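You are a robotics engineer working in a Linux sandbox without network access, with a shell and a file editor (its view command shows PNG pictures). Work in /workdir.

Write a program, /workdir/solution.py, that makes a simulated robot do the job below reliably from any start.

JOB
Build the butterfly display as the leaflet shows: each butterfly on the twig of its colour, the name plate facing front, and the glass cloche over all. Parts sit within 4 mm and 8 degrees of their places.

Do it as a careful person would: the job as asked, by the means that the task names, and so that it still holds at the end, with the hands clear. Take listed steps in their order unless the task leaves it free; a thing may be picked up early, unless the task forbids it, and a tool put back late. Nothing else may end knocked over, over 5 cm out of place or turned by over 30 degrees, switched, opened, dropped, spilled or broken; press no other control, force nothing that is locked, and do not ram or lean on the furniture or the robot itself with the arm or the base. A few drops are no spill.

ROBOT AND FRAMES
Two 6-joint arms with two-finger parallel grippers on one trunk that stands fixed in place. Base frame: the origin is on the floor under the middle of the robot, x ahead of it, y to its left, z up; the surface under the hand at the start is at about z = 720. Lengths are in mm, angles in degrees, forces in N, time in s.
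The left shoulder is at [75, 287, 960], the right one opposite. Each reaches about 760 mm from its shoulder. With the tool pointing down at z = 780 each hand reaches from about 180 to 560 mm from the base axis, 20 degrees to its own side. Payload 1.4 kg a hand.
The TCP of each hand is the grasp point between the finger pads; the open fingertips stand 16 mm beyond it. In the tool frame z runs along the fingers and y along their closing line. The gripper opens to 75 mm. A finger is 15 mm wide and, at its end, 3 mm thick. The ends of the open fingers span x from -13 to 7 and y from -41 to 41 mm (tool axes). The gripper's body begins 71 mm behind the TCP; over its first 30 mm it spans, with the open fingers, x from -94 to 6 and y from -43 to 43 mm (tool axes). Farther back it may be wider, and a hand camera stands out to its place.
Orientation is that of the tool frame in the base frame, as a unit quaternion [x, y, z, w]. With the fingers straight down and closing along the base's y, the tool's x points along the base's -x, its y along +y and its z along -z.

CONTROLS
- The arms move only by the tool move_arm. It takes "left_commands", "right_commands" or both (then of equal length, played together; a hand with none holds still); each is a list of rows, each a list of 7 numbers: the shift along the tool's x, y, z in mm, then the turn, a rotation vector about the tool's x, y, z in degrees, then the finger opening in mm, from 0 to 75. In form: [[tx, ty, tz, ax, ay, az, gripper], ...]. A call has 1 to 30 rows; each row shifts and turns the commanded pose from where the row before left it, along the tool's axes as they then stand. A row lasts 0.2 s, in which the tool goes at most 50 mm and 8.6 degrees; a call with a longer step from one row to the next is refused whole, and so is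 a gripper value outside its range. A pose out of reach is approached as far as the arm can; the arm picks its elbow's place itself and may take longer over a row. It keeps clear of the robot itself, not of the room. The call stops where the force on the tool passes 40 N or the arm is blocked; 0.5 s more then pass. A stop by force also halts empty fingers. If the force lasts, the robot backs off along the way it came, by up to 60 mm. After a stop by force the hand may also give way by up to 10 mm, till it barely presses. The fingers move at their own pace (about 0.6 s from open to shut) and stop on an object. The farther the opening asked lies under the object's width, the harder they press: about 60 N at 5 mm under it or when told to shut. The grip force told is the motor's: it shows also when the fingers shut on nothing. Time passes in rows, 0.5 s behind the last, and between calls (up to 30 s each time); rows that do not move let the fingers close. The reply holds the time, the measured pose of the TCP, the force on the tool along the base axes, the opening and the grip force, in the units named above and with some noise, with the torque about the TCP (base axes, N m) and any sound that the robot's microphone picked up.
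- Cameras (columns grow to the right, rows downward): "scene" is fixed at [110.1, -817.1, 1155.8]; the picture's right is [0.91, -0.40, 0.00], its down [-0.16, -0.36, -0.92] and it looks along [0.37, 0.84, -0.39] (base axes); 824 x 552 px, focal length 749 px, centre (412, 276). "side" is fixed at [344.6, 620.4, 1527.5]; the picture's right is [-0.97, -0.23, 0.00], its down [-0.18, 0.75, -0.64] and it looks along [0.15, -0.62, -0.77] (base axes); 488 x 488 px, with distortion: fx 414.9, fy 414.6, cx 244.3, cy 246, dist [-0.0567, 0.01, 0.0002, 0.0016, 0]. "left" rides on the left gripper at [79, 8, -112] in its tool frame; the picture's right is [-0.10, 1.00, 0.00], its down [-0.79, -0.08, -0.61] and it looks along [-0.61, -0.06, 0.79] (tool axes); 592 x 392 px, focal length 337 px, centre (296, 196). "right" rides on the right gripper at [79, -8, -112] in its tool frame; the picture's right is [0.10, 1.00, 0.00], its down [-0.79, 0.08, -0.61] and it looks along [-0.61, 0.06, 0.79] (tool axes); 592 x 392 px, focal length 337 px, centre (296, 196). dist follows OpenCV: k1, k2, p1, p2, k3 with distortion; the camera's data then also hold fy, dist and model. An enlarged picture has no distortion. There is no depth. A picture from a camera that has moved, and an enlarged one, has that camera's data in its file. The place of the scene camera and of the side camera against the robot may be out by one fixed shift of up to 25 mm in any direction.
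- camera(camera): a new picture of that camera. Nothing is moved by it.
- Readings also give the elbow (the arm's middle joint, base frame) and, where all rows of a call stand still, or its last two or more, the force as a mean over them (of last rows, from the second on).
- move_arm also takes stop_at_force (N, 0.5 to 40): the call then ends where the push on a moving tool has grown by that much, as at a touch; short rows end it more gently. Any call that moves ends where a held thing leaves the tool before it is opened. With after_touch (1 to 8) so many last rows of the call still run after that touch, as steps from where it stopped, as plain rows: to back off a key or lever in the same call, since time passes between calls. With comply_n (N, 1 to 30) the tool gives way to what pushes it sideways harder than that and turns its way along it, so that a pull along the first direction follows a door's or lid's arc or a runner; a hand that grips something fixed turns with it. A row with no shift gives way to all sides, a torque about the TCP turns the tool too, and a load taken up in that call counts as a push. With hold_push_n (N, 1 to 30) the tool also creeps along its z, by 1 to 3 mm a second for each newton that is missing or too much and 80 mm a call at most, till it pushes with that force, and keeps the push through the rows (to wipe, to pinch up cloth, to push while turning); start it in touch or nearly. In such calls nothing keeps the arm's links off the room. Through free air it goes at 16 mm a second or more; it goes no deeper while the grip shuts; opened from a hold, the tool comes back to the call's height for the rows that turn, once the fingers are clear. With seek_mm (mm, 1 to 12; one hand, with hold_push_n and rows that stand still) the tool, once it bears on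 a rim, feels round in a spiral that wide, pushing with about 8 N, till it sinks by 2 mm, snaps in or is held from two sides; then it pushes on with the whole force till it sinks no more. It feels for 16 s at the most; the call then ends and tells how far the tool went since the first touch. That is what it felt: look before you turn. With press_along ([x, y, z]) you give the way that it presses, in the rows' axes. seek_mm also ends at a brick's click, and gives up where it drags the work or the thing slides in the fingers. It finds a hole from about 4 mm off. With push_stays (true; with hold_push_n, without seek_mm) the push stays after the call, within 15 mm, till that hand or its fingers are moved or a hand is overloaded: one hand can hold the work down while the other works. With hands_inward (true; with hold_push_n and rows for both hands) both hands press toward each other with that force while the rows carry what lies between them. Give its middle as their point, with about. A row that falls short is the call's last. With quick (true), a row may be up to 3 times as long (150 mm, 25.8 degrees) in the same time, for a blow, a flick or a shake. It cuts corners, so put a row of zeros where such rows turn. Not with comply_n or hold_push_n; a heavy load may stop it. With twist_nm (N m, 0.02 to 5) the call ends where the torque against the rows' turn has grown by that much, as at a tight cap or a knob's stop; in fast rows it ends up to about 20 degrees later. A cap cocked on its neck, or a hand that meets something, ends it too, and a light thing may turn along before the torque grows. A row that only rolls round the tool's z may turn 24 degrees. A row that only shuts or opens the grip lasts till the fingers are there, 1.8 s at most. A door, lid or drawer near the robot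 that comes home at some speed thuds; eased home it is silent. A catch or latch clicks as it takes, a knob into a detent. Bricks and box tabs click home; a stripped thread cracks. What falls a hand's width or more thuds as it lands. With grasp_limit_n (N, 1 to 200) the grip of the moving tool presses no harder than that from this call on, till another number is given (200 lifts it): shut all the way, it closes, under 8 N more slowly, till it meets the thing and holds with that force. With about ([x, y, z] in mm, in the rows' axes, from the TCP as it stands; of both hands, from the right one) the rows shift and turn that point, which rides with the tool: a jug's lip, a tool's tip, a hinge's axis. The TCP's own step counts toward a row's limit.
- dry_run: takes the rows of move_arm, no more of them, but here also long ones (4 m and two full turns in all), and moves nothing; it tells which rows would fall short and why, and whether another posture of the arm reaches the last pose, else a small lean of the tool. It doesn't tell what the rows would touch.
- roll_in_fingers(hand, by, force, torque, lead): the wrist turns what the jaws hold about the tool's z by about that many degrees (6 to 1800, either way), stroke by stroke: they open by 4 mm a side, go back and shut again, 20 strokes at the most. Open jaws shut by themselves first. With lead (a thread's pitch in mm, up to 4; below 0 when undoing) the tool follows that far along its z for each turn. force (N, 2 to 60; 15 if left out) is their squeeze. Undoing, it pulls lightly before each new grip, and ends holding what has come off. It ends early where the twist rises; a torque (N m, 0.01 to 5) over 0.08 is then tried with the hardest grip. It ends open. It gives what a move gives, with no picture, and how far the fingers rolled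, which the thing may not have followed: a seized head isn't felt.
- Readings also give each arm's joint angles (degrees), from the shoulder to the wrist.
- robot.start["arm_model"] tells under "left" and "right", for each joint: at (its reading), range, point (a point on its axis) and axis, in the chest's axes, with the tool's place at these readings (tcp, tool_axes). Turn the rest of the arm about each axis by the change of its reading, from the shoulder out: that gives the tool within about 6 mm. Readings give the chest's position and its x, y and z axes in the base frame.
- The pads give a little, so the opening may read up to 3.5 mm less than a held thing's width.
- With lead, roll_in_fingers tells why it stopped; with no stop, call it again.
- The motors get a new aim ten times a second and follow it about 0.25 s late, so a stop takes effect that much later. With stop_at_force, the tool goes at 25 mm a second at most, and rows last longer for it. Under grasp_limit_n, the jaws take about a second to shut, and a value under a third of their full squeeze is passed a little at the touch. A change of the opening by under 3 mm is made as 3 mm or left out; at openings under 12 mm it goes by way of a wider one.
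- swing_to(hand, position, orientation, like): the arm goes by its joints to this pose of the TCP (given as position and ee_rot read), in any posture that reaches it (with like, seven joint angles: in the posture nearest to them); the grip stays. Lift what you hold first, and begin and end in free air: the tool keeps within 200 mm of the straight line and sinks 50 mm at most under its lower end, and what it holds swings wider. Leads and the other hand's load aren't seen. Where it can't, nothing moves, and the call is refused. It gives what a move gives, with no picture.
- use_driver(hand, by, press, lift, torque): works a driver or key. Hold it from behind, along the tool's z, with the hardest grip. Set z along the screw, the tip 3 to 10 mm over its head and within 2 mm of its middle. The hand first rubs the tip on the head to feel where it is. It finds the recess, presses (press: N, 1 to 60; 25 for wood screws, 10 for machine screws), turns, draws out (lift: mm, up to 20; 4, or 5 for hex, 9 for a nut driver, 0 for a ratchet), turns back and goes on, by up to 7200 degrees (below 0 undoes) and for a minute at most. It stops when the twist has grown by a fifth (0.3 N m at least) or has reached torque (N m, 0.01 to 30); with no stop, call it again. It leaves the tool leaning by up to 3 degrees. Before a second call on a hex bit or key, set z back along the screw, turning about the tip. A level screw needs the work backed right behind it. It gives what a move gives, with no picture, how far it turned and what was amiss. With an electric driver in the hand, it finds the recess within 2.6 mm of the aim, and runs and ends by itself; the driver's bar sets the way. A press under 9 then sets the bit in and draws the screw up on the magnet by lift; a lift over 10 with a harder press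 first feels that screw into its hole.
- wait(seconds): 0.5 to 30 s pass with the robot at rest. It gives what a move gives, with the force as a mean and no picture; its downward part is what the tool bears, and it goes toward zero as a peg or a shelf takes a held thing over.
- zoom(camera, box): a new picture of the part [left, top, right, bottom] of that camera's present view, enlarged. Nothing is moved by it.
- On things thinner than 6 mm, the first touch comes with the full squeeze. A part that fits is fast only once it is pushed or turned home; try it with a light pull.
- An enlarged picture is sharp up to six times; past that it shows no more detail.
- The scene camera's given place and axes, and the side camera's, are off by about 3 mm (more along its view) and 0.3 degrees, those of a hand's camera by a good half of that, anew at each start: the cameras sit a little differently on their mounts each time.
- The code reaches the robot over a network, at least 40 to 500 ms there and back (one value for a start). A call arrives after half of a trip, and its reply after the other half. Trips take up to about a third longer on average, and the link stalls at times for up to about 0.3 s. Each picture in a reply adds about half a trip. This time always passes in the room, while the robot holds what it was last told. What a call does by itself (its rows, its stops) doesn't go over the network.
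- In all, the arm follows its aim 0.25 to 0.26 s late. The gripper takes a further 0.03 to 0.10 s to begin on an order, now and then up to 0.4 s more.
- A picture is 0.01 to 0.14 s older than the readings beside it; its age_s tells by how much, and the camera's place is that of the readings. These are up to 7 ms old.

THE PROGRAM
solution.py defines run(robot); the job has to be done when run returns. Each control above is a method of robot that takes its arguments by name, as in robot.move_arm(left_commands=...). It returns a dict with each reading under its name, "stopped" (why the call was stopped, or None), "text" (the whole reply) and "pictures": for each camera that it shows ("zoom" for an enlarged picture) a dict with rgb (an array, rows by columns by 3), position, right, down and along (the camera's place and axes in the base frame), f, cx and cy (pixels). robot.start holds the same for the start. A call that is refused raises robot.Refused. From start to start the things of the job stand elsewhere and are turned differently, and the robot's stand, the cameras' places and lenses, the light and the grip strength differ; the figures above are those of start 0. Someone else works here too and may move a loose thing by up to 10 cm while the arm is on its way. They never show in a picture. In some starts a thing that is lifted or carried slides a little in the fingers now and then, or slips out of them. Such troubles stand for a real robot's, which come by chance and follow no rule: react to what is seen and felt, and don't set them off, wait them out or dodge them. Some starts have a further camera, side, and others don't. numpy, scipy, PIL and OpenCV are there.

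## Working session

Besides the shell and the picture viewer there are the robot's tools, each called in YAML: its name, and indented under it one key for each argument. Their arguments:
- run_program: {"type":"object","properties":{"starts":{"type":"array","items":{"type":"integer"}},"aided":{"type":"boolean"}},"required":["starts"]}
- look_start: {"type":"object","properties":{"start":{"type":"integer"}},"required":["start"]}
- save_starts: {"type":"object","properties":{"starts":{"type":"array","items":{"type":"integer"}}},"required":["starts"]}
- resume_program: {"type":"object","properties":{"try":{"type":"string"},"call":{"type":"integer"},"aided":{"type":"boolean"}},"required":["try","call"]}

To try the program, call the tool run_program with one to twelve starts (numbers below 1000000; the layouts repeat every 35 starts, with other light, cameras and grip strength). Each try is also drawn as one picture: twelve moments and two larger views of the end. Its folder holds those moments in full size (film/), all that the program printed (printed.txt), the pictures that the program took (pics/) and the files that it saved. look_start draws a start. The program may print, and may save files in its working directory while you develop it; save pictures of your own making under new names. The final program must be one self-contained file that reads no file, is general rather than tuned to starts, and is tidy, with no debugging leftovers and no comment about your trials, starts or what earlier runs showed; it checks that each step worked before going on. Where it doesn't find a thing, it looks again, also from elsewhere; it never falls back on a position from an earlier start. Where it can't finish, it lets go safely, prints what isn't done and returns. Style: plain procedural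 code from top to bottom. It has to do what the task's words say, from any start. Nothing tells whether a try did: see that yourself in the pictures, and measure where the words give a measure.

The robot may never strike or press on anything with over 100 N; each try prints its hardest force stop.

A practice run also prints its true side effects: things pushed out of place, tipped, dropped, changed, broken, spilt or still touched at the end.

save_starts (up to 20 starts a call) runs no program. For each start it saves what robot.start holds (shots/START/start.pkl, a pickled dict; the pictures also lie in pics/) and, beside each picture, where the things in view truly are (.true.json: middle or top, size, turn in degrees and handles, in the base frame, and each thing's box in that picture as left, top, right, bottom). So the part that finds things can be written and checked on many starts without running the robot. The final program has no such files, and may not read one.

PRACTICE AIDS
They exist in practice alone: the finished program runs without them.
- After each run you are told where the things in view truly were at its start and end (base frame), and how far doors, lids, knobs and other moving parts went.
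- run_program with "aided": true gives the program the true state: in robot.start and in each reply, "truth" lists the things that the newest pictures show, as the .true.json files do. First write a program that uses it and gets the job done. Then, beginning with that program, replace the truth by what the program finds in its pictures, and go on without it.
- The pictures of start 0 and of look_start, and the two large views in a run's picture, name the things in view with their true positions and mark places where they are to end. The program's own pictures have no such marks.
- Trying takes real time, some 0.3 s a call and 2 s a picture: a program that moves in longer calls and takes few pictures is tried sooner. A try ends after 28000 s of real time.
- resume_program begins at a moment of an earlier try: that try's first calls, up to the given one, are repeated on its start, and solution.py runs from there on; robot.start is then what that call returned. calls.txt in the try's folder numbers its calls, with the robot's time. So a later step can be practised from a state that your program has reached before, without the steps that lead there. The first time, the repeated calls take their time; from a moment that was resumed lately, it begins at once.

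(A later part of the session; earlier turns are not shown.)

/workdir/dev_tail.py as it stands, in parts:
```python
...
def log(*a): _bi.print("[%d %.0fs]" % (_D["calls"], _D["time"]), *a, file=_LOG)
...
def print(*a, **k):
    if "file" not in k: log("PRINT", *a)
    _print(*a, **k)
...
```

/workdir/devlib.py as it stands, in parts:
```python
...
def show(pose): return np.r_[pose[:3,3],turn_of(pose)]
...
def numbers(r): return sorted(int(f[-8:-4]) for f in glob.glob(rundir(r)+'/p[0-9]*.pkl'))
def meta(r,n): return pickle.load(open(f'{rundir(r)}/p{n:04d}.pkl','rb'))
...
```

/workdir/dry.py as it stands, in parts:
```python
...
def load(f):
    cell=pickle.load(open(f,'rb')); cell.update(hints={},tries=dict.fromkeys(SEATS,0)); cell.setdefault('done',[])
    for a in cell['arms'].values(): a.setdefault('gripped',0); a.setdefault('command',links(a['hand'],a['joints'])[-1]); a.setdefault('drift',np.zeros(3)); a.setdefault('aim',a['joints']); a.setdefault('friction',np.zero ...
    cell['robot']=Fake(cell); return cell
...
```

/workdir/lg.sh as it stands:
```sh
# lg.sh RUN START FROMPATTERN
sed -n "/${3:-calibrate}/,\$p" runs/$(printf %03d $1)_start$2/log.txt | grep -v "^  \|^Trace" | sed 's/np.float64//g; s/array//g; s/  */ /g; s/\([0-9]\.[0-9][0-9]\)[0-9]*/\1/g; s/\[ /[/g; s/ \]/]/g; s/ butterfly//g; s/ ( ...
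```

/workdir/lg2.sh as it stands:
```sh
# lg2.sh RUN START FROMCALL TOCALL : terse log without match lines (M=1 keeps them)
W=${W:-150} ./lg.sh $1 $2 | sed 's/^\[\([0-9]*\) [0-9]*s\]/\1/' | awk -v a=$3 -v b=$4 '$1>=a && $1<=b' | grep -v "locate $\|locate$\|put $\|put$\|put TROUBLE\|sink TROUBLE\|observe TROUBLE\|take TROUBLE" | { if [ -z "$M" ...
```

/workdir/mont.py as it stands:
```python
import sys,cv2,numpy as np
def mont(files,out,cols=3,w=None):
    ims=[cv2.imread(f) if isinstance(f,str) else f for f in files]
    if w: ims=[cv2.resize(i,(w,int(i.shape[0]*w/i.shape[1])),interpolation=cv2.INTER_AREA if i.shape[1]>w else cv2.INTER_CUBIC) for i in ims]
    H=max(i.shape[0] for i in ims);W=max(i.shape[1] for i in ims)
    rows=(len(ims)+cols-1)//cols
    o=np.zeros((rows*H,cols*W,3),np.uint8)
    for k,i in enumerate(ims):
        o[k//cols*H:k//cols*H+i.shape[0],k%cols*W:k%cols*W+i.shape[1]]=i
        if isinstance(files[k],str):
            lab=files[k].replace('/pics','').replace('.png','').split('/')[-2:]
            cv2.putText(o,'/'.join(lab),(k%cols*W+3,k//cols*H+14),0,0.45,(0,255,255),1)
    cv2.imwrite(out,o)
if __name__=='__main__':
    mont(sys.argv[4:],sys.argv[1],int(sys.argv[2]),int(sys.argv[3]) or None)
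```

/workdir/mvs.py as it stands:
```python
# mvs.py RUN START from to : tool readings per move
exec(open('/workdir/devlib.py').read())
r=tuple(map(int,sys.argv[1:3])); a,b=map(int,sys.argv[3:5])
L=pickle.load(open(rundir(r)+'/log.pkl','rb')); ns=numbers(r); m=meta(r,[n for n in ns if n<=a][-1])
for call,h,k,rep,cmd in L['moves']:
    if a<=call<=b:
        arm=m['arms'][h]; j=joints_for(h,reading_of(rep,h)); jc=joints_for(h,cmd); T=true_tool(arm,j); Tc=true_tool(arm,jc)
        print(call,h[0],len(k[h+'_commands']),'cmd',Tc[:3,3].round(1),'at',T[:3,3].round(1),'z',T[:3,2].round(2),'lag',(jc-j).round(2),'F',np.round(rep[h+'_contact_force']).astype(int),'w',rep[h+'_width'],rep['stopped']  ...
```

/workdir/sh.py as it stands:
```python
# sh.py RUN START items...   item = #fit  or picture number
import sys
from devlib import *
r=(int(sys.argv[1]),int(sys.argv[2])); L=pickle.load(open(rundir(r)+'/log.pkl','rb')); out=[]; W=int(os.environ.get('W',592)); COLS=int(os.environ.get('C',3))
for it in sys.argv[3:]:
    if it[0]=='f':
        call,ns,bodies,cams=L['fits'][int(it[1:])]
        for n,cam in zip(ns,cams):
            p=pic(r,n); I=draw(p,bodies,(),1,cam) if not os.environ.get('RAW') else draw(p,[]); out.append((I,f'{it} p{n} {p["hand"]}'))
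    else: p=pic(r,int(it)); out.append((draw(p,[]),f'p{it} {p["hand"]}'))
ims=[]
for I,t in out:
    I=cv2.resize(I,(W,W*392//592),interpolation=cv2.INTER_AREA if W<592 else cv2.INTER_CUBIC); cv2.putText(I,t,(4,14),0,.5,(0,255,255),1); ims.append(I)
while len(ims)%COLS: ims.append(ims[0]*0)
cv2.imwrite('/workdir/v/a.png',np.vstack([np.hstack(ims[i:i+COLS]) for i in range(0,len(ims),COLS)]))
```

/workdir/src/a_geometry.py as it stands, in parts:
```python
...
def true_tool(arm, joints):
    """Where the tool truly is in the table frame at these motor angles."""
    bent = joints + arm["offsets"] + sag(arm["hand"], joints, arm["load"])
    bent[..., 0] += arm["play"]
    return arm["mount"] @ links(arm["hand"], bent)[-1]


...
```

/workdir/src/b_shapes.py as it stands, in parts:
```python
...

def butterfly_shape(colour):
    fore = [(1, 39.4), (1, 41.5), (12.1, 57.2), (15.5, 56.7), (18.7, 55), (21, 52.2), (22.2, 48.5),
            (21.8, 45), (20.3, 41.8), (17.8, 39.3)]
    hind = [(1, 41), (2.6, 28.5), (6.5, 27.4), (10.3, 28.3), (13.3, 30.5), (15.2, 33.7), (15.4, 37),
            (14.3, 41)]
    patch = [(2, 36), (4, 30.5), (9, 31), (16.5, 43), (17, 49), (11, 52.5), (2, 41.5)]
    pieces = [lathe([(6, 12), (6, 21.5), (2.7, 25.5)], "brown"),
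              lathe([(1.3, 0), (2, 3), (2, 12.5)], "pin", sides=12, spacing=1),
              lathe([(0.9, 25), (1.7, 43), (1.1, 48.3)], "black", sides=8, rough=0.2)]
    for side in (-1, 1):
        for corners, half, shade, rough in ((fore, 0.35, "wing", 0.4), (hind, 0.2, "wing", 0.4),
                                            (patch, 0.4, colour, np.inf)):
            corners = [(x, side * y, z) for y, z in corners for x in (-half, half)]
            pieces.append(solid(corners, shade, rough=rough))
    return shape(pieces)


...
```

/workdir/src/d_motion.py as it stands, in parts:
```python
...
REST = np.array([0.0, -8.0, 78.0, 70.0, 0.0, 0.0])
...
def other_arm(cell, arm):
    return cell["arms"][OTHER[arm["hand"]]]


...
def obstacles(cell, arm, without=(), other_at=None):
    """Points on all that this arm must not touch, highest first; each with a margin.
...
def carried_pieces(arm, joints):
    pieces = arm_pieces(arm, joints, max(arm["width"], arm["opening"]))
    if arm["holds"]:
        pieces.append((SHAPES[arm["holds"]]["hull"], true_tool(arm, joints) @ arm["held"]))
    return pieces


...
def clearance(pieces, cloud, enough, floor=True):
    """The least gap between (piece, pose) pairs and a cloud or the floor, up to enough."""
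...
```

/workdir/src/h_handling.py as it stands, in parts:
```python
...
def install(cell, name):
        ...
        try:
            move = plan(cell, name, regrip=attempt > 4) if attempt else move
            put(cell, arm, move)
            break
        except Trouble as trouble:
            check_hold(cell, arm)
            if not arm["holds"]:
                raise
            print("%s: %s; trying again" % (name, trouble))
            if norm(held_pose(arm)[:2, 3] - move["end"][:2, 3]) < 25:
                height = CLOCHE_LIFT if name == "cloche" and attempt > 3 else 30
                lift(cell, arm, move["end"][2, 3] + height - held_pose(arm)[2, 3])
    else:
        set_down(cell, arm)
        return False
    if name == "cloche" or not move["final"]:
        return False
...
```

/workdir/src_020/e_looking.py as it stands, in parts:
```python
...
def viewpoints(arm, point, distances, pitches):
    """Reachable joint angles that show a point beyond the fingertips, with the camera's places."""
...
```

View /workdir/v/a.png

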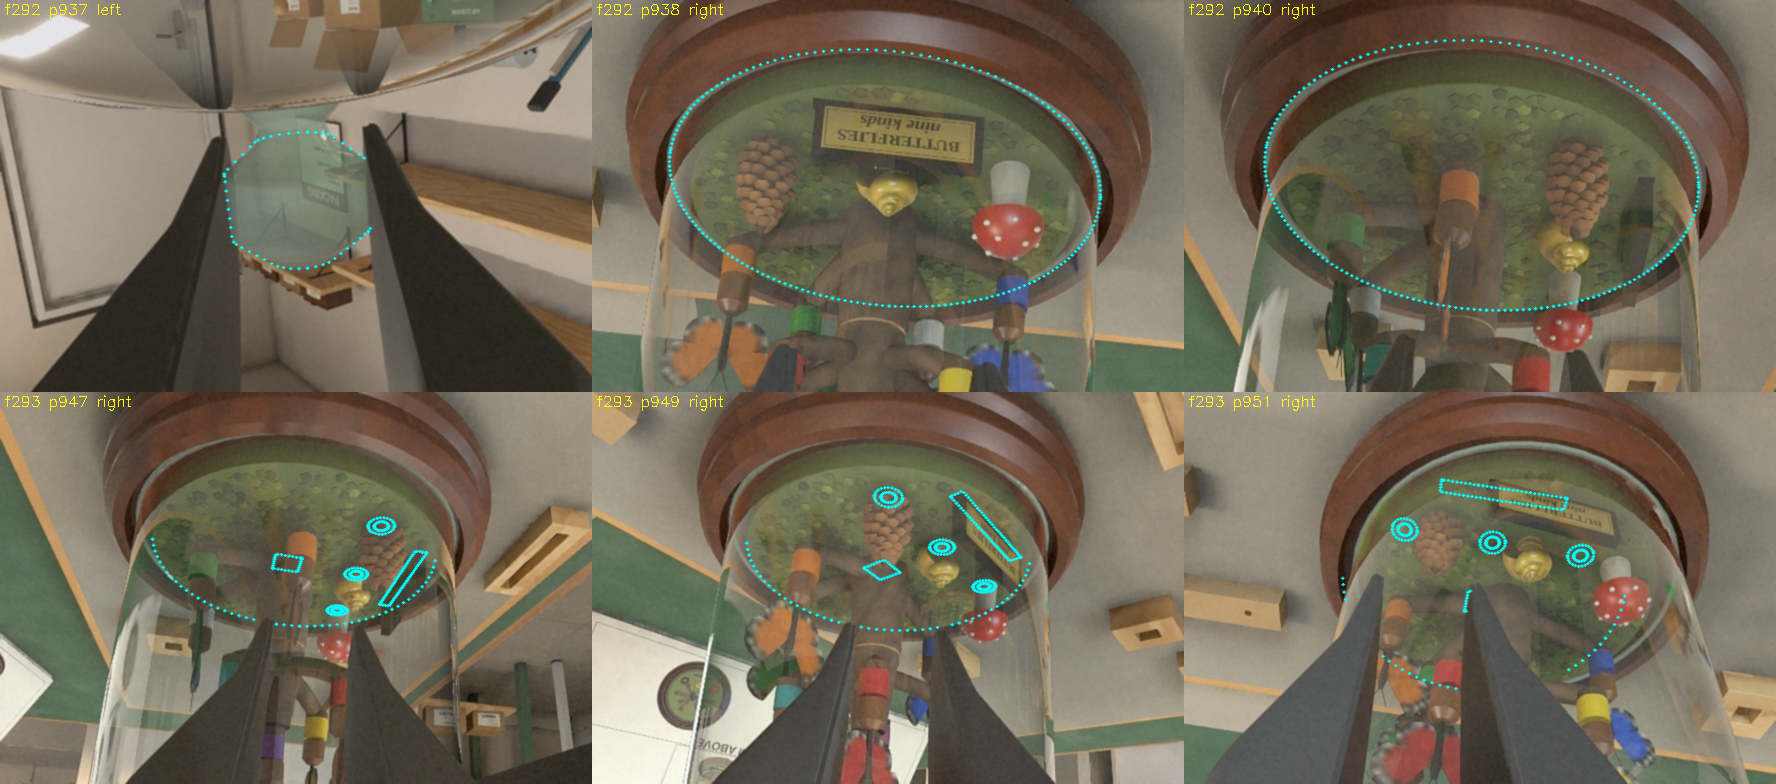

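```bash
cd /workdir && python3 mvs.py 21 7 28 56; cat > t.py <<'E'
exec(open('/workdir/devlib.py').read())
r=(21,7); ns=numbers(r); m=meta(r,ns[-1]); cell=dict(arms=m['arms'],poses=m['poses'],done=[])
arm=cell['arms']['left']; o=other_arm(cell,arm); print(arm['joints'],o['joints'],show(arm['mount']),show(o['mount']))
joints,eyes=viewpoints(arm,np.zeros(3),(330,400),(-8,4,16,28,38)); print(len(joints))
cloud=obstacles(cell,arm,other_at=REST)
g=np.array([clearance(carried_pieces(arm,j),cloud,50) for j in joints]); print(g.round())
print(true_tool(arm,joints)[:,2,3].round())
print(clearance(carried_pieces(arm,arm['joints']),cloud,50))
E
python3 t.py
```

```text
28 r 7 cmd [-178.7  -46.9  198.2] at [-179.   -46.1  195.8] z [ 0.45  0.09 -0.89] lag [-0.29 -0.18 -0.41  0.39  0.06 -0.12] F [2 0 1] w 75.0 
30 r 8 cmd [-80.4  27.2 253. ] at [-80.9  26.3 252.4] z [ 0.05 -0.04 -1.  ] lag [-0.05  0.53 -0.76  0.57  0.25  0.12] F [-3 -1  0] w 75.0 
32 r 8 cmd [ -47.3 -143.6  374.5] at [ -48.9 -142.7  374.9] z [ 0.59 -0.03 -0.81] lag [-0.38 -0.05  0.31 -0.58  0.44 -0.27] F [ 2 -2  3] w 75.0 
[-0.31 -8.12 78.07 69.71  0.13 -0.38] [ 0.28 -8.27 77.55 70.48 -0.29  0.17] [-246.5   378.12 -765.      0.      0.    -37.96] [-379.7   166.5  -768.32    0.24   -0.22   -3.74]
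39
[ 45.  37.  45.  41.  45.  40.  45.  32.   4.   4.   4.  -2.   4.   1.   5.   1.   4.   1.  10.  -2.  12.  23.  30. -21. -11. -21. -11. -20.  -8. -20. -10. -10.  -9.
 -11. -10.  -6.  21.  -5.  37.]
[172. 229. 172. 229. 172. 229. 172. 229. 150. 196. 150. 197. 150. 197. 150. 197. 150. 197. 150. 197. 150. 196. 149. 126. 163. 126. 163. 126. 163. 126. 163. 126. 163.
 126. 163. 126. 162. 125. 162.]
50
```

```bash
cd /workdir && M=1 W=170 ./lg2.sh 21 3 70 280 | grep -i "snail\|PRINT\|=====\| ! "; grep " ! " runs/021_start3/log.txt | head
```

```text
75 guesses snail [0.79 0.62] (([-17., 468., -27.]), 'tilt 17')
75 ===== fir cone
127 ===== snail
133 match #16 [129, 131, 133] snail [-12.9 469. -43.7 17.6 -5.3 -102.7] d[-0.1 -0.9 -1.4 -3.8 -1.1 3.6] r0.68 s0.60
133 guesses snail [0.78 0.73 0.67 0.63 0.6] (([-17., 467., -26.]), 'tilt 13')
133 is_seated snail False [16.8 466.7 -32.8 0. 0. -174.9]
133 plan snail merit 0 left [-1 1 18] y-50 p-30
136 match #17 [136] snail [-17.2 469. -41.8 -0.5 0.7 -174.1] d[0.1 2.3 -0.3 0.4 0.3 0.8] r0.82 s0.76
138 match #18 [138] snail [-17.4 468.6 -41.5 -0.4 0.8 -174.1] d[-0.2 -0.4 0.3 0.1 -0.1 -0.] r0.80 s0.78
138 is_seated snail False [16.6 468.6 -32.8 -0.4 0.8 -174.1]
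144 ! left stopped in row 3 (left hand): the held thing left the tool; the commanded pose is now the measured one []
144 PRINT snail: it is not in the fingers
144 ===== snail
150 guesses snail [0. 0. 0.] (([82., 159., -30.]), 'tilt 63')
156 guesses snail [0.69 0.68 0.67 0. 0.] (([88., 457., -32.]), 'tilt 74')
162 match #19 [158, 160, 162] snail [82. 443.2 -38.9 -37.4 63.4 48.3] d[1. -0.6 -3.1 2.4 -1.9 -2.8] r0.64 s0.60
162 guesses snail [0.64 0.61 0.57 0.56 0.52] (([93., 456., -36.]), 'tilt 79')
162 is_seated snail False [119.9 442.7 -30.6 -49.5 64.5 38.7]
162 PRINT snail: no grip reaches both the part and its seat
162 ===== snail
168 match #20 [164, 166, 168] snail [86.1 442.9 -39.4 -49.2 61.4 40.] d[0.2 0.2 -0.1 2. -1.9 1.6] r0.65 s0.57
168 guesses snail [0.67 0.67 0.66 0.66 0.63] (([94., 452., -39.]), 'tilt 75')
168 is_seated snail False [118.7 439.8 -34.7 -36.4 67.7 41.1]
168 PRINT snail: no grip reaches both the part and its seat
168 ===== snail
174 match #21 [170, 172, 174] snail [83.5 442.3 -39.2 -38.2 72.5 38.] d[-1.2 2.5 4.2 -4.5 2.6 -1.8] r0.55 s0.50
174 guesses snail [0.61 0.6 0.59 0.58 0.47] (([97., 456., -37.]), 'tilt 69')
174 is_seated snail False [136.9 442.8 -33.5 -62.1 57.1 110.1]
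174 PRINT snail: no grip reaches both the part and its seat
174 ===== toadstool
224 ===== name plate
266 ===== snail
272 match #50 [268, 270, 272] snail [98.4 441.5 -41.7 -56.7 59.3 112.5] d[-4.5 -1.3 0.5 0.7 4.6 -1.4] r0.68 s0.63
272 guesses snail [0.65 0.63 0.51 0.51 0.49] (([89., 456., -34.]), 'tilt 74')
272 is_seated snail False [114.9 443.5 -29.1 -36.8 67.7 48.5]
272 PRINT snail: no grip reaches both the part and its seat
272 PRINT calls 272 robot time 384 real 395 cpu 67 rss 429
[144 220s]    ! left stopped in row 3 (left hand): the held thing left the tool; the commanded pose is now the measured one []
```

```bash
cd /workdir && python3 mvs.py 21 3 134 146; python3 sh.py 21 3 f17 f18 f19; python3 - <<'E'
import pickle
L=pickle.load(open('/workdir/runs/021_start3/log.pkl','rb'))
for c,h,k,r,cmd in L['moves']:
    if c in (143,144): print(c,k,r['text'][:900])
E
```

```text
134 l 30 cmd [-38.6 486.5  25.2] at [-43.7 474.8  33.5] z [ 0.31 -0.33 -0.89] lag [  1.7    1.05   2.1   -3.13  -3.06 -16.62] F [1 0 0] w 34.6 
135 l 3 cmd [-38.6 486.5  25.2] at [-39.6 486.8  28.9] z [ 0.35 -0.36 -0.87] lag [-0.1   0.56 -0.07 -0.41 -0.07 -0.79] F [1 1 1] w 34.6 
137 l 4 cmd [-27.9 479.9   1.8] at [-29.9 481.6   6.7] z [ 0.36 -0.34 -0.87] lag [-0.42  0.7  -0.21 -0.56  0.34 -0.63] F [ 3  4 -1] w 34.6 
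139 l 2 cmd [-22.2 473.   -9.9] at [-24.  474.3  -6.5] z [ 0.36 -0.34 -0.87] lag [-0.4   0.51 -0.35 -0.18  0.48 -0.47] F [1 0 1] w 34.6 
140 l 1 cmd [-21.2 474.7  -4.6] at [-23.9 474.5  -6.6] z [ 0.35 -0.34 -0.87] lag [-0.3  -0.22 -0.29  0.04  0.38 -0.48] F [ 0  0 -1] w 34.6 
141 l 1 cmd [-18.7 472.4 -12. ] at [-20.6 472.7  -8.4] z [ 0.36 -0.34 -0.87] lag [-0.27  0.79 -0.83  0.25  0.33 -0.48] F [-2 -1  1] w 34.6 
142 l 1 cmd [-21.  471.3 -15.2] at [-21.7 471.9 -10.9] z [ 0.36 -0.34 -0.87] lag [-0.18  0.77 -0.57  0.16  0.26 -0.37] F [2 2 1] w 34.6 
143 l 2 cmd [-21.  471.3 -15.2] at [-21.8 471.9 -10.9] z [ 0.36 -0.34 -0.87] lag [-0.21  0.82 -0.75  0.38  0.36 -0.26] F [-1  0  2] w 19.7 
144 l 3 cmd [-19.8 472.2   5.6] at [-22.5 471.1  -2. ] z [ 0.35 -0.34 -0.87] lag [-0.11 -0.71 -0.71  1.12  0.02 -0.22] F [0 0 0] w 0.0 stopped in row 3 (left hand): the held thing left the tool; the commanded pose is now the measured one
145 l 19 cmd [-54.1 384.7 167.2] at [-54.6 385.1 163.2] z [ 0.07  0.22 -0.97] lag [-0.2  -0.12 -0.73  0.69  0.32 -0.06] F [ 0  1 -2] w 0.0 
143 {'left_commands': [[-5.684341886080802e-14, 0.0, 0.0, 4.434223829852337e-16, -2.021077428078144e-15, -8.917178525660511e-16, 0.0], [-5.684341886080802e-14, 0.0, 0.0, 4.434223829852337e-16, -2.021077428078144e-15, -8.917178525660511e-16, 0.0]], 'grasp_limit_n': 40} time: 218.4
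left_position: [501.1, 474.4, 757.8]
left_ee_rot: [0.899, -0.351, 0.245, 0.096]
left_contact_force: [-1.0, -0.5, 1.8]
left_mean force: [-0.91, -0.44, 1.25]
left_moment: [0.02, 0.11, -0.03]
left_width: 19.7
left_gripper_force: 34.7
left_joint angles: [-36.2, 54.2, 0.0, 89.6, 29.9, 60.1, 102.8]
left_elbow: [249.1, 438.0, 1113.8]
right_position: [508.2, -231.1, 858.8]
right_ee_rot: [0.668, -0.589, -0.336, -0.305]
right_contact_force: [-2.6, -0.2, -0.1]
right_mean force: [-2.25, 0.28, -0.12]
right_moment: [-0.07, -0.01, -0.03]
right_width: 75.1
right_gripper_force: 0.1
right_joint angles: [-4.9, 54.0, 0.0, 61.6, 79.4, 37.5, -109.4]
right_elbow: [292.8, -319.9, 1115.1]
left joints allow a turn about the tool's z of: [230.0, -10.0]
chest position: [0.1, -0.1, 960.0]
chest axes: [[1.0, 0.0, 0.0], [0.0, 1.0, 0.0], [0.0, 0.0, 1.0]]
144 {'left_commands': [[3.6250396478943494, -0.38612457962892677, -5.948223535512928, 0.11980629470149994, 0.026812299098224225, 0.06804999230797237, 0.0], [3.6273540659272796, -0.4028665929652751, -5.945701712741981, 0.11980629470149994, 0.026812299098224225, 0.06804999230797237, 0.0], [3.629647412486941, -0.4196060317203083, -5.943143806723876, 0.11980629470149991, 0.026812299098224232, 0.06804999230797233, 0.0]]} time: 220.3
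left_position: [500.4, 473.5, 766.7]
left_ee_rot: [0.9, -0.351, 0.241, 0.097]
left_contact_force: [-0.4, 0.1, -0.4]
left_moment: [0.0, -0.04, -0.01]
left_width: 0.0
left_gripper_force: 44.7
left_joint angles: [-36.1, 52.8, 0.0, 89.6, 31.6, 60.5, 102.9]
left_elbow: [246.1, 435.8, 1120.1]
right_position: [508.3, -231.5, 858.9]
right_ee_rot: [0.668, -0.589, -0.336, -0.305]
right_contact_force: [1.8, -0.1, 0.4]
right_moment: [-0.01, 0.02, 0.04]
right_width: 75.1
right_gripper_force: 0.1
right_joint angles: [-4.9, 54.0, 0.0, 61.6, 79.4, 37.5, -109.4]
right_elbow: [292.8, -319.9, 1115.1]
left joints allow a turn about the tool's z of: [230.0, -10.0]
chest position: [0.1, -0.1, 960.0]
chest axes: [[1.0, 0.0, 0.0], [0.0, 1.0, 0.0], [0.0, 0.0, 1.0]]
stopped in row 3 (left hand): the held thing left the tool; the commanded pose is now the measured one
```

View /workdir/v/a.png

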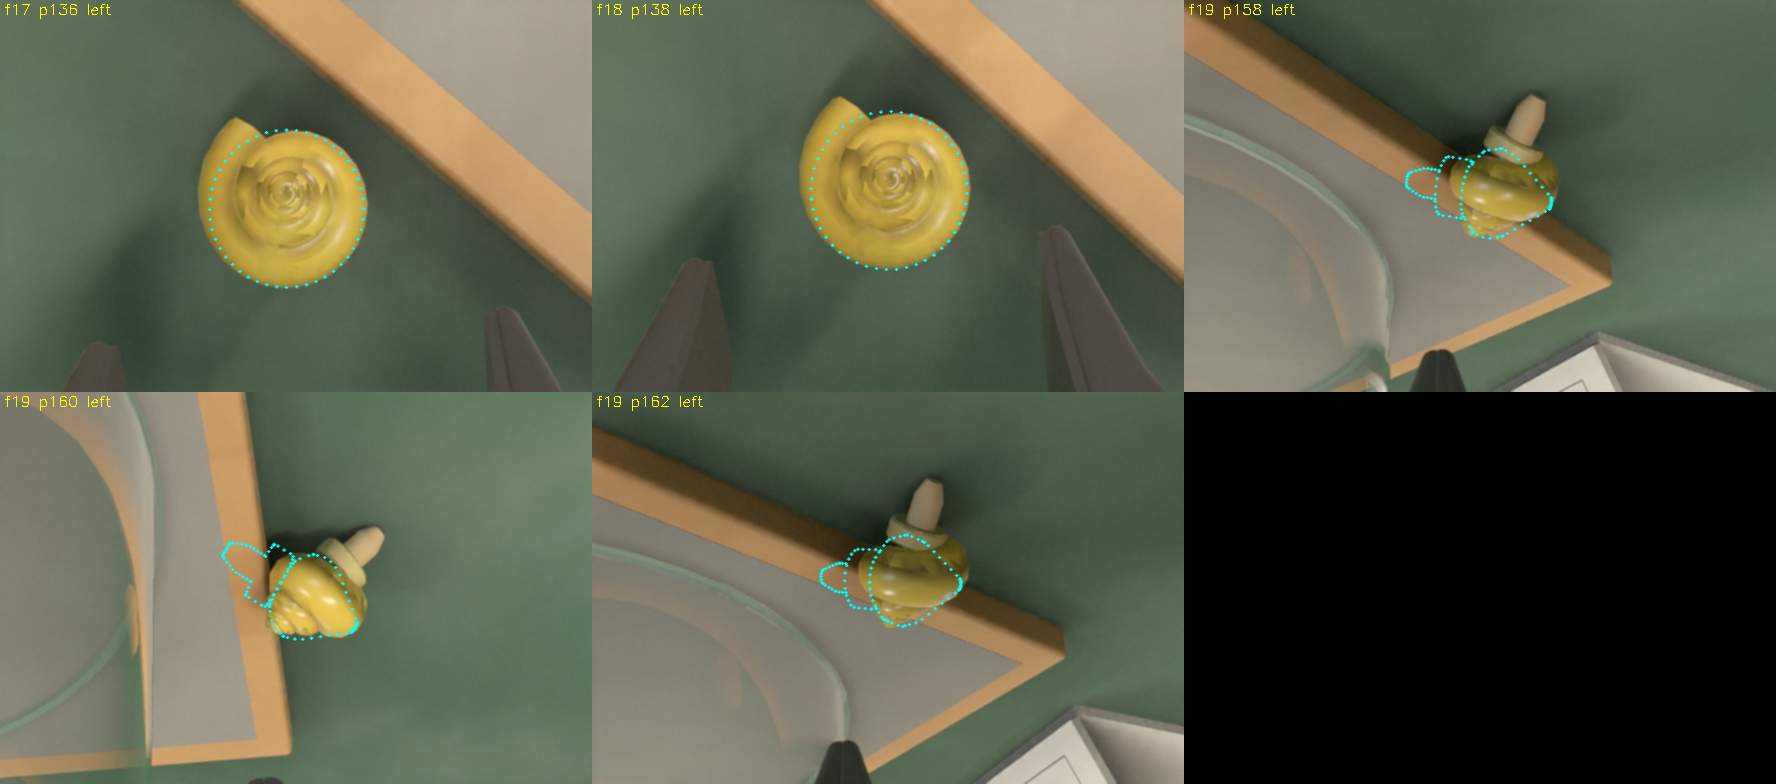

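```bash
cd /workdir && grep "=====\|PRINT" runs/021_start18/log.txt | cut -c1-100 | sed 's/ [0-9]*s\]/]/; s/ butterfly//; s/; trying again//' | tr '\n' ' '; echo;  W=130 ./lg2.sh 21 18 330 620 | grep -v fit_held | cut -c1-110
```

```text
[75] ===== fir cone [127] ===== snail [188] ===== toadstool [233] ===== name plate [287] PRINT name plate: it does not go in [325] PRINT name plate: it does not go in [360] ===== lower branch [395] ===== lower branch [436] ===== blue [478] ===== white [499] PRINT white: a pose is out of the right arm's reach [541] PRINT white: it does not go in [572] PRINT white: it does not go in [606] ===== white [726] PRINT white: no grip reaches both the part and its seat [726] ===== white [786] PRINT white: no grip reaches both the part and its seat [786] ===== white [814] PRINT white: no grip reaches both the part and its seat [814] ===== green [865] PRINT green: it does not go in [904] ===== green [976] PRINT green: no grip reaches both the part and its seat [976] ===== green [1055] PRINT green: it is no longer where it was [1055] ===== green [1073] PRINT green: it is no longer where it was [1073] ===== orange [1080] PRINT orange: it is no longer where it was [1080] ===== orange [1087] PRINT orange: it is no longer where it was [1087] ===== orange [1093] PRINT orange: it is no longer where it was [1093] ===== orange [1100] PRINT orange: it is no longer where it was [1100] ===== white [1142] PRINT white: no grip reaches both the part and its seat [1142] PRINT calls 1142 robot time 1834 real 1891 cpu 390 rss 432 
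331 #73 base s0.84 tilt 0.0 yaw 0.0
331 off [2.4 -0.1 22.2 0.3 -3.3 0.1]
335 #75 base s0.78 tilt 0.0 yaw 0.0
335 off [0.4 0.4 13.4 -0.1 -0.2 0.1]
343 #77 base s0.85 tilt 0.0 yaw 0.0
343 off [0.3 -1.1 0.8 -0.1 -1.9 -0.4]
345 #79 base s0.86 tilt 0.0 yaw 0.0
345 off [-0. -1. 0.9 -0.1 -1. -0.3]
345 sink [-0.6 0.3 1.2]
350 #81 base s0.85 tilt 0.0 yaw 0.0
350 is_seated name plate True [0.9 -1.2 0.6 -0.1 -3. -0.4]
360 follow_base [0. 0. 0. 0. 0. 0.] fit [-1. -0.2 0. 0. -0. 0.1] s0.87
360 #83 base s0.88 tilt 0.0 yaw 0.0
360 is_seated fir cone True [2.3 -1. -0.5 -2.7 -4.9 -1.3]
360 #85 base s0.87 tilt 0.0 yaw 0.0
360 is_seated snail True [-0.7 0.7 0.8 0.1 0.9 -96.5]
360 #87 base s0.88 tilt 0.0 yaw 0.0
360 is_seated toadstool True [-2.5 -0.9 -0.1 -0.7 4.5 0.]
360 #89 base s0.87 tilt 0.0 yaw 0.0
360 is_seated name plate True [0. -0.9 0.1 -0.2 0.7 -0.2]
360 review
360 ===== lower branch
365 is_seated lower branch False [32.3 180.4 -8.2 0.8 -92. 0.8]
365 plan lower branch merit -27 left [40 -25 41] y-45 p-30 STOP [-85. 190. -32. -0. -0. -90.]
370 is_seated lower branch False [33.7 181.5 -7.5 0.7 -92.3 0.6]
375 take width 11.3
381 #94 tray s0.72 tilt 0.0 yaw 0.0
381 off [1.9 -1.6 23.2 0. -0.4 -0.9]
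384 #96 tray s0.71 tilt 0.0 yaw 0.0
384 off [0.8 -1. 17.3 -0.6 0.2 -0.5]
389 #98 tray s0.28 tilt 0.0 yaw 0.0
389 off [-1.1 0.8 8.2 -0.5 0.7 -0.4]
392 #100 tray s0.72 tilt 0.0 yaw 0.0
392 off [-0.9 0.2 2.4 -0.3 0.3 -0.4]
392 sink [0.1 0.7 0.7]
395 ===== lower branch
399 is_seated lower branch False [-89.1 191.9 -19. 0.2 0.4 -90.4]
399 plan lower branch merit -1 left [5 0 48] y0 p50
404 is_seated lower branch False [-89.4 191.1 -19.1 0.1 0.2 -90.4]
412 take width 25.3
417 #105 base s0.73 tilt 0.0 yaw 0.0
417 off [-0.6 1.4 23.4 0.4 -0.6 1.]
423 #107 base s0.75 tilt 0.0 yaw 0.0
423 off [-0.6 0.7 15.1 0.1 -0.1 -0.4]
428 #109 base s0.45 tilt 0.0 yaw 0.0
428 off [4.3 -0.3 6.8 0.1 1. -0.2]
431 #111 base s0.71 tilt 0.0 yaw 0.0
431 off [-0.1 0.4 -0. 0.1 0.2 -0.1]
431 sink [0.6 0.1 0.7]
436 #113 base s0.71 tilt 0.0 yaw 0.0
436 is_seated lower branch True [-0.2 0. -1. -0.1 0.2 0.]
436 ===== blue
441 is_seated blue False [-22.6 -312.4 -54. -0.1 0.4 0.2]
441 plan blue merit -17 right [0 -1 20] y79 p40
447 is_seated blue False [-24. -311.2 -55.1 -0.2 0.3 0.4]
452 take width 10.6
458 #118 lower branch s0.86 tilt 0.5 yaw 0.3
458 off [-4.9 -0.2 26. 0.2 0.1 -0.2]
462 #120 lower branch s0.84 tilt 0.4 yaw 0.2
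462 off [-1.1 1. 17.2 0. -0.5 -0.1]
465 #122 lower branch s0.84 tilt 0.4 yaw 0.1
465 off [0.1 -0.3 16.9 -0.3 -1. -0.1]
470 #124 lower branch s0.80 tilt 1.1 yaw 1.7
470 off [0.7 -0.2 4.9 -0.8 -0.5 -1.4]
473 #126 lower branch s0.84 tilt 1.0 yaw 2.0
473 off [1.1 -0.5 -0.9 -0. -0.3 -1.6]
473 sink [0.7 0.2 -0.4]
478 #128 lower branch s0.84 tilt 1.0 yaw 1.7
478 is_seated blue True [0.2 -0. -0.4 2.3 2.4 1.9]
478 ===== white
482 is_seated white False [-146.7 -329.2 -52.4 -0.6 -0.6 -1.6]
482 plan white merit -32 right [0 -1 20] y79 p40
486 is_seated white False [-150.8 -329.9 -53.9 0.1 9.2 6.6]
493 take width 10.3
499 #133 lower branch s0.53 tilt 0.7 yaw 1.8
499 off [-1.1 -5.5 23.8 4.2 -0.9 -0.1]
499 PRINT white: a pose is out of the right arm's reach; trying again
500 plan white merit -56 right [0 5 14] y79 p35 STOP [-20. -260. -31. 0. 0. -80.]
505 #135 tray s0.85 tilt 0.0 yaw 0.0
505 off [-2.1 -0.1 26.5 3.9 -2.6 -0.1]
511 #137 tray s0.80 tilt 0.0 yaw 0.0
511 off [-0. 3.7 15.7 4.8 -0.6 0.1]
517 #139 tray s0.85 tilt 0.0 yaw 0.0
517 off [0.8 -0.8 17.2 -1.3 0.6 0.]
520 #141 tray s0.83 tilt 0.0 yaw 0.0
520 off [0.8 -0.4 16.2 -0. -0.2 -0.5]
541 PRINT white: it does not go in; trying again
543 plan white merit -62 right [1 5 12] y79 p27 STOP [-20. -260. -31. 0. 0. 0.]
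548 #143 tray s0.86 tilt 0.0 yaw 0.0
548 off [-4.2 -0.5 23.3 -3.1 5.1 -0.1]
552 #145 tray s0.82 tilt 0.0 yaw 0.0
552 off [1.9 2.5 15.2 0.1 -0.5 -0.2]
558 #147 tray s0.85 tilt 0.0 yaw 0.0
558 off [0.4 -2.4 15.9 -2. -0.5 -0.5]
562 #149 tray s0.82 tilt 0.0 yaw 0.0
562 off [0.4 2.3 15.6 -1.3 0.2 0.4]
565 #151 tray s0.83 tilt 0.0 yaw 0.0
565 off [-0.6 -1.6 16.3 -2.2 0.2 0.1]
571 #153 tray s0.84 tilt 0.0 yaw 0.0
571 off [0.6 -1.7 10.6 -3.5 0.4 -0.2]
572 PRINT white: it does not go in; trying again
573 plan white merit -45 right [1 1 15] y79 p36
580 #155 lower branch s0.52 tilt 0.7 yaw 1.7
580 off [-0.4 1.7 17.9 -1.9 1.3 -0.]
584 #157 lower branch s0.52 tilt 0.8 yaw 1.5
584 off [0.8 -0. 17.6 -0.7 -0.8 0.2]
596 #159 lower branch s0.51 tilt 0.7 yaw 1.6
596 off [-0.3 0.5 6.4 -1.2 -0.6 -0.1]
601 #161 lower branch s0.48 tilt 0.5 yaw 1.5
601 off [-0.4 -1.8 1.5 -1. 0.7 -0.8]
601 sink [0.8 -0.2 0.]
606 #163 lower branch s0.80 tilt 0.6 yaw 1.5
606 ===== white
611 #165 lower branch s0.84 tilt 0.8 yaw 1.5
611 guesses white [0.47 0.46 0.4 0.35 0.34 0.32 0.32 0.32 0.26 0.] (([-2., -52., 58.]), 'tilt 94')
617 guesses white [0.56 0.45 0.43 0.36 0.36 0.35 0.34 0.23 0.23 0.14 0.11] (([-26., -185., -5.]), 'tilt 31')
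```

```bash
cd /workdir && M=1 W=150 ./lg2.sh 21 18 478 500;  M=1 W=150 ./lg2.sh 21 18 573 606; python3 mvs.py 21 18 483 493;  python3 mvs.py 21 18 585 605; python3 sh.py 21 18 f131 f132 f134 f158 f162 f164
```

```text
478 registered #128 [477, 478] lower branch s0.84 tilt 1.0 yaw 1.7 [1.8 -0.1 0.1] [-2.4 1.2 -0.1]
478 match #129 [477, 478] blue [3.1 51.7 21.5 2.8 3.4 3.6] d[0.5 -0. -0.5 2.2 2.5 1.6] r0.71 s0.69
478 is_seated blue True [0.2 -0. -0.4 2.3 2.4 1.9]
478 ===== white
482 match #130 [480, 482] white [-93.3 -306.5 -31.8 -0.1 0.3 0.1] d[-0.4 0.9 0.1 0.4 0.6 -0.1] r0.83 s0.84
482 is_seated white False [-146.7 -329.2 -52.4 -0.6 -0.6 -1.6]
482 plan white merit -32 right [0 -1 20] y79 p40
484 match #131 [484] white [-95.7 -307. -30.8 -0.9 4.4 5.1] d[-2.4 -0.4 0.9 -0.8 4.1 4.9] r0.51 s0.41
486 match #132 [486] white [-97.5 -307.4 -33.2 0.4 10.1 8.3] d[-1.8 -0.4 -2.4 1.2 5.8 3.2] r0.51 s0.45
486 is_seated white False [-150.8 -329.9 -53.9 0.1 9.2 6.6]
493 take width 10.3
499 registered #133 [498, 499] lower branch s0.53 tilt 0.7 yaw 1.8 [0.7 -0.9 -0.1] [0.7 -0.1 0.2]
499 fit_held #134 s0.57 d[0.2 -4.6 5.3 4.7 -1.7 0.2]
499 observe off [-1.1 -5.5 23.8 4.2 -0.9 -0.1] drift [0.7 -0.9 -0.2]
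499 PRINT white: a pose is out of the right arm's reach; trying again
500 plan white merit -56 right [0 5 14] y79 p35 STOP [-20. -260. -31. 0. 0. -80.]
573 plan white merit -45 right [1 1 15] y79 p36
580 registered #155 [579, 580] lower branch s0.52 tilt 0.7 yaw 1.7 [0.4 1.3 -0.3] [0.8 0.9 0.1]
580 fit_held #156 s0.51 d[-0. -0.2 0.1 -1.6 1.1 0.]
580 observe off [-0.4 1.7 17.9 -1.9 1.3 -0.] drift [0.4 1.3 -0.3]
584 registered #157 [583, 584] lower branch s0.52 tilt 0.8 yaw 1.5 [-0. 1.2 0.2] [1.1 1.1 0.]
584 fit_held #158 s0.55 d[0.2 0.2 -0.1 -0.9 -0.5 -0.1]
584 observe off [0.8 -0. 17.6 -0.7 -0.8 0.2] drift [-0.1 1.2 0.2]
596 registered #159 [595, 596] lower branch s0.51 tilt 0.7 yaw 1.6 [-0.8 0.6 -0.] [1. 0.9 0.]
596 fit_held #160 s0.56 d[-0.3 0.6 0. -0.9 -0.3 -0.1]
596 observe off [-0.3 0.5 6.4 -1.2 -0.6 -0.1] drift [-0.8 0.6 -0.]
601 registered #161 [600, 601] lower branch s0.48 tilt 0.5 yaw 1.5 [-1. -0.5 0.8] [0.5 0.8 -0.]
601 fit_held #162 s0.57 d[-0.3 0. 0.9 -0.7 -0. 0.]
601 observe off [-0.4 -1.8 1.5 -1. 0.7 -0.8] drift [-1. -0.5 0.8]
601 sink [0.8 -0.2 0.]
606 registered #163 [605, 606] lower branch s0.80 tilt 0.6 yaw 1.5 [0.9 1.1 0.1] [-6.1 2.1 -0.1]
606 match #164 [605, 606] white [43.3 28.4 23.8 1.7 -1.8 0.1] d[-0.9 2.1 1.9 1.2 0.4 1.6] r0.07 s0.12
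606 ===== white
483 r 21 cmd [-100.  -345.4   31.6] at [-100.3 -344.1   32.9] z [ 0.12  0.63 -0.77] lag [-0.26  0.42 -0.34  0.14  0.26  0.01] F [-5  3  0] w 26.5 
485 r 5 cmd [ -95.6 -330.8   13.7] at [ -95.4 -330.8   15.4] z [ 0.01  0.63 -0.78] lag [ 0.15  0.37 -0.33  0.2  -0.37  0.01] F [-3  2  1] w 26.5 
487 r 5 cmd [ -92.3 -321.8    0.3] at [ -91.7 -322.3    2.9] z [-0.1   0.64 -0.76] lag [ 0.15  0.62 -0.52  0.42 -0.33 -0.3 ] F [-2  0  0] w 26.5 
488 r 2 cmd [ -93.9 -316.2   -6.5] at [ -94.3 -316.6   -4.8] z [-0.11  0.64 -0.76] lag [ 0.09  0.56 -0.61  0.33 -0.03  0.09] F [ 1 -2  2] w 26.5 
489 r 1 cmd [ -91.9 -317.3   -4.4] at [ -91.8 -317.8   -1.9] z [-0.1   0.64 -0.76] lag [ 0.09  0.76 -0.74  0.48 -0.06 -0.  ] F [-4  1  1] w 26.5 
490 r 1 cmd [ -93.2 -317.3   -6.1] at [ -92.3 -317.6   -3.6] z [-0.1   0.63 -0.77] lag [ 0.01  0.72 -0.6   0.55 -0.02 -0.07] F [ 1 -1  0] w 26.5 
491 r 2 cmd [ -93.2 -317.3   -6.1] at [ -92.1 -317.8   -4.1] z [-0.1   0.64 -0.76] lag [ 0.06  0.39 -0.15  0.17 -0.13 -0.01] F [-4  1  1] w 10.6 
492 r 3 cmd [ -90.7 -318.2   14.7] at [ -92.2 -318.    -1.7] z [-0.11  0.63 -0.77] lag [-0.1  -1.58 -0.96  2.35  0.33  0.25] F [ 0  0 -6] w 10.6 
493 r 3 cmd [ -91.8 -317.4   47.6] at [ -89.3 -318.5   42.8] z [-0.09  0.62 -0.78] lag [-0.36  0.37 -1.21  2.22  1.    0.35] F [-2  0  0] w 10.3 
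585 r 2 cmd [42.4 15.1 61.4] at [41.1 17.7 61.3] z [ 0.18  0.61 -0.78] lag [-0.37  0.53 -1.08  0.83  0.32  0.14] F [4 1 0] w 10.6 
586 r 1 cmd [43.2 14.5 63.7] at [42.4 16.2 64.3] z [ 0.18  0.61 -0.78] lag [-0.26  0.4  -0.67  0.49  0.29  0.07] F [-3  0  1] w 10.6 
587 r 1 cmd [42.5 15.4 62.6] at [42.8 17.2 65. ] z [ 0.18  0.61 -0.77] lag [-0.22  0.26 -0.03  0.15  0.22  0.06] F [-4 -1  0] w 10.6 
588 r 1 cmd [42.5 16.3 66.4] at [42.5 17.4 67.4] z [ 0.18  0.61 -0.78] lag [-0.16 -0.64  1.63 -1.3   0.21  0.25] F [-2  0 -2] w 10.6 
589 r 1 cmd [41.5 17.1 63.2] at [42.5 18.4 65.2] z [ 0.18  0.61 -0.77] lag [-0.13 -0.64  1.77 -1.19  0.15  0.16] F [9 3 0] w 10.6 
590 r 1 cmd [40.2 17.5 61.6] at [39.1 17.3 58. ] z [ 0.17  0.61 -0.78] lag [-0.05 -0.74  0.87 -0.83  0.09  0.11] F [4 1 1] w 10.6 
591 r 1 cmd [40.9 18.3 60.4] at [39.8 18.2 61.7] z [ 0.17  0.61 -0.78] lag [-0.05  0.29 -0.21 -0.24  0.03  0.28] F [-12  -4   0] w 10.6 
592 r 1 cmd [42.  18.7 61.5] at [43.4 17.2 65.6] z [ 0.18  0.61 -0.77] lag [ 0.17  0.47 -0.08 -0.08  0.05  0.27] F [6 2 0] w 10.6 
593 r 1 cmd [41.9 18.9 64.7] at [41.1 17.3 61.4] z [ 0.17  0.61 -0.78] lag [ 0.1  -0.74  0.93 -0.99 -0.01  0.35] F [-11  -4  -1] w 10.6 
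594 r 2 cmd [41.4 18.7 52.1] at [41.8 19.3 55.9] z [ 0.18  0.61 -0.77] lag [-0.08  0.74 -0.72  0.46  0.12  0.2 ] F [1 0 0] w 10.6 
597 r 1 cmd [42.9 17.5 52.2] at [41.9 18.1 51. ] z [ 0.18  0.6  -0.78] lag [-0.06 -0.24  0.25 -0.31 -0.15  0.14] F [3 1 0] w 10.6 
598 r 1 cmd [43.1 16.6 51.3] at [42.8 17.  51.6] z [ 0.19  0.6  -0.78] lag [-0.03 -0.2   0.51 -0.48 -0.08  0.14] F [12  4  0] w 10.6 
599 r 1 cmd [42.8 15.8 49.9] at [42.5 17.1 50. ] z [ 0.19  0.6  -0.78] lag [-0.11 -0.55  1.17 -0.92 -0.08 -0.01] F [2 0 2] w 10.6 
602 r 2 cmd [42.8 15.8 49.9] at [41.8 17.2 50.2] z [ 0.19  0.6  -0.78] lag [-0.14 -0.28  0.69 -0.68 -0.06 -0.04] F [0 1 0] w 22.5 
603 r 3 cmd [39.7  6.6 60.7] at [39.5  8.1 58. ] z [ 0.18  0.6  -0.78] lag [-0.22 -0.63  0.76 -0.35  0.31 -0.21] F [ 4  2 -1] w 22.5 
604 r 2 cmd [ 33.6 -12.1  87.6] at [ 34.3 -11.1  85.2] z [ 0.19  0.6  -0.78] lag [-0.11 -0.78  1.04 -0.49  0.19 -0.28] F [ 1  0 -1] w 22.5 
```

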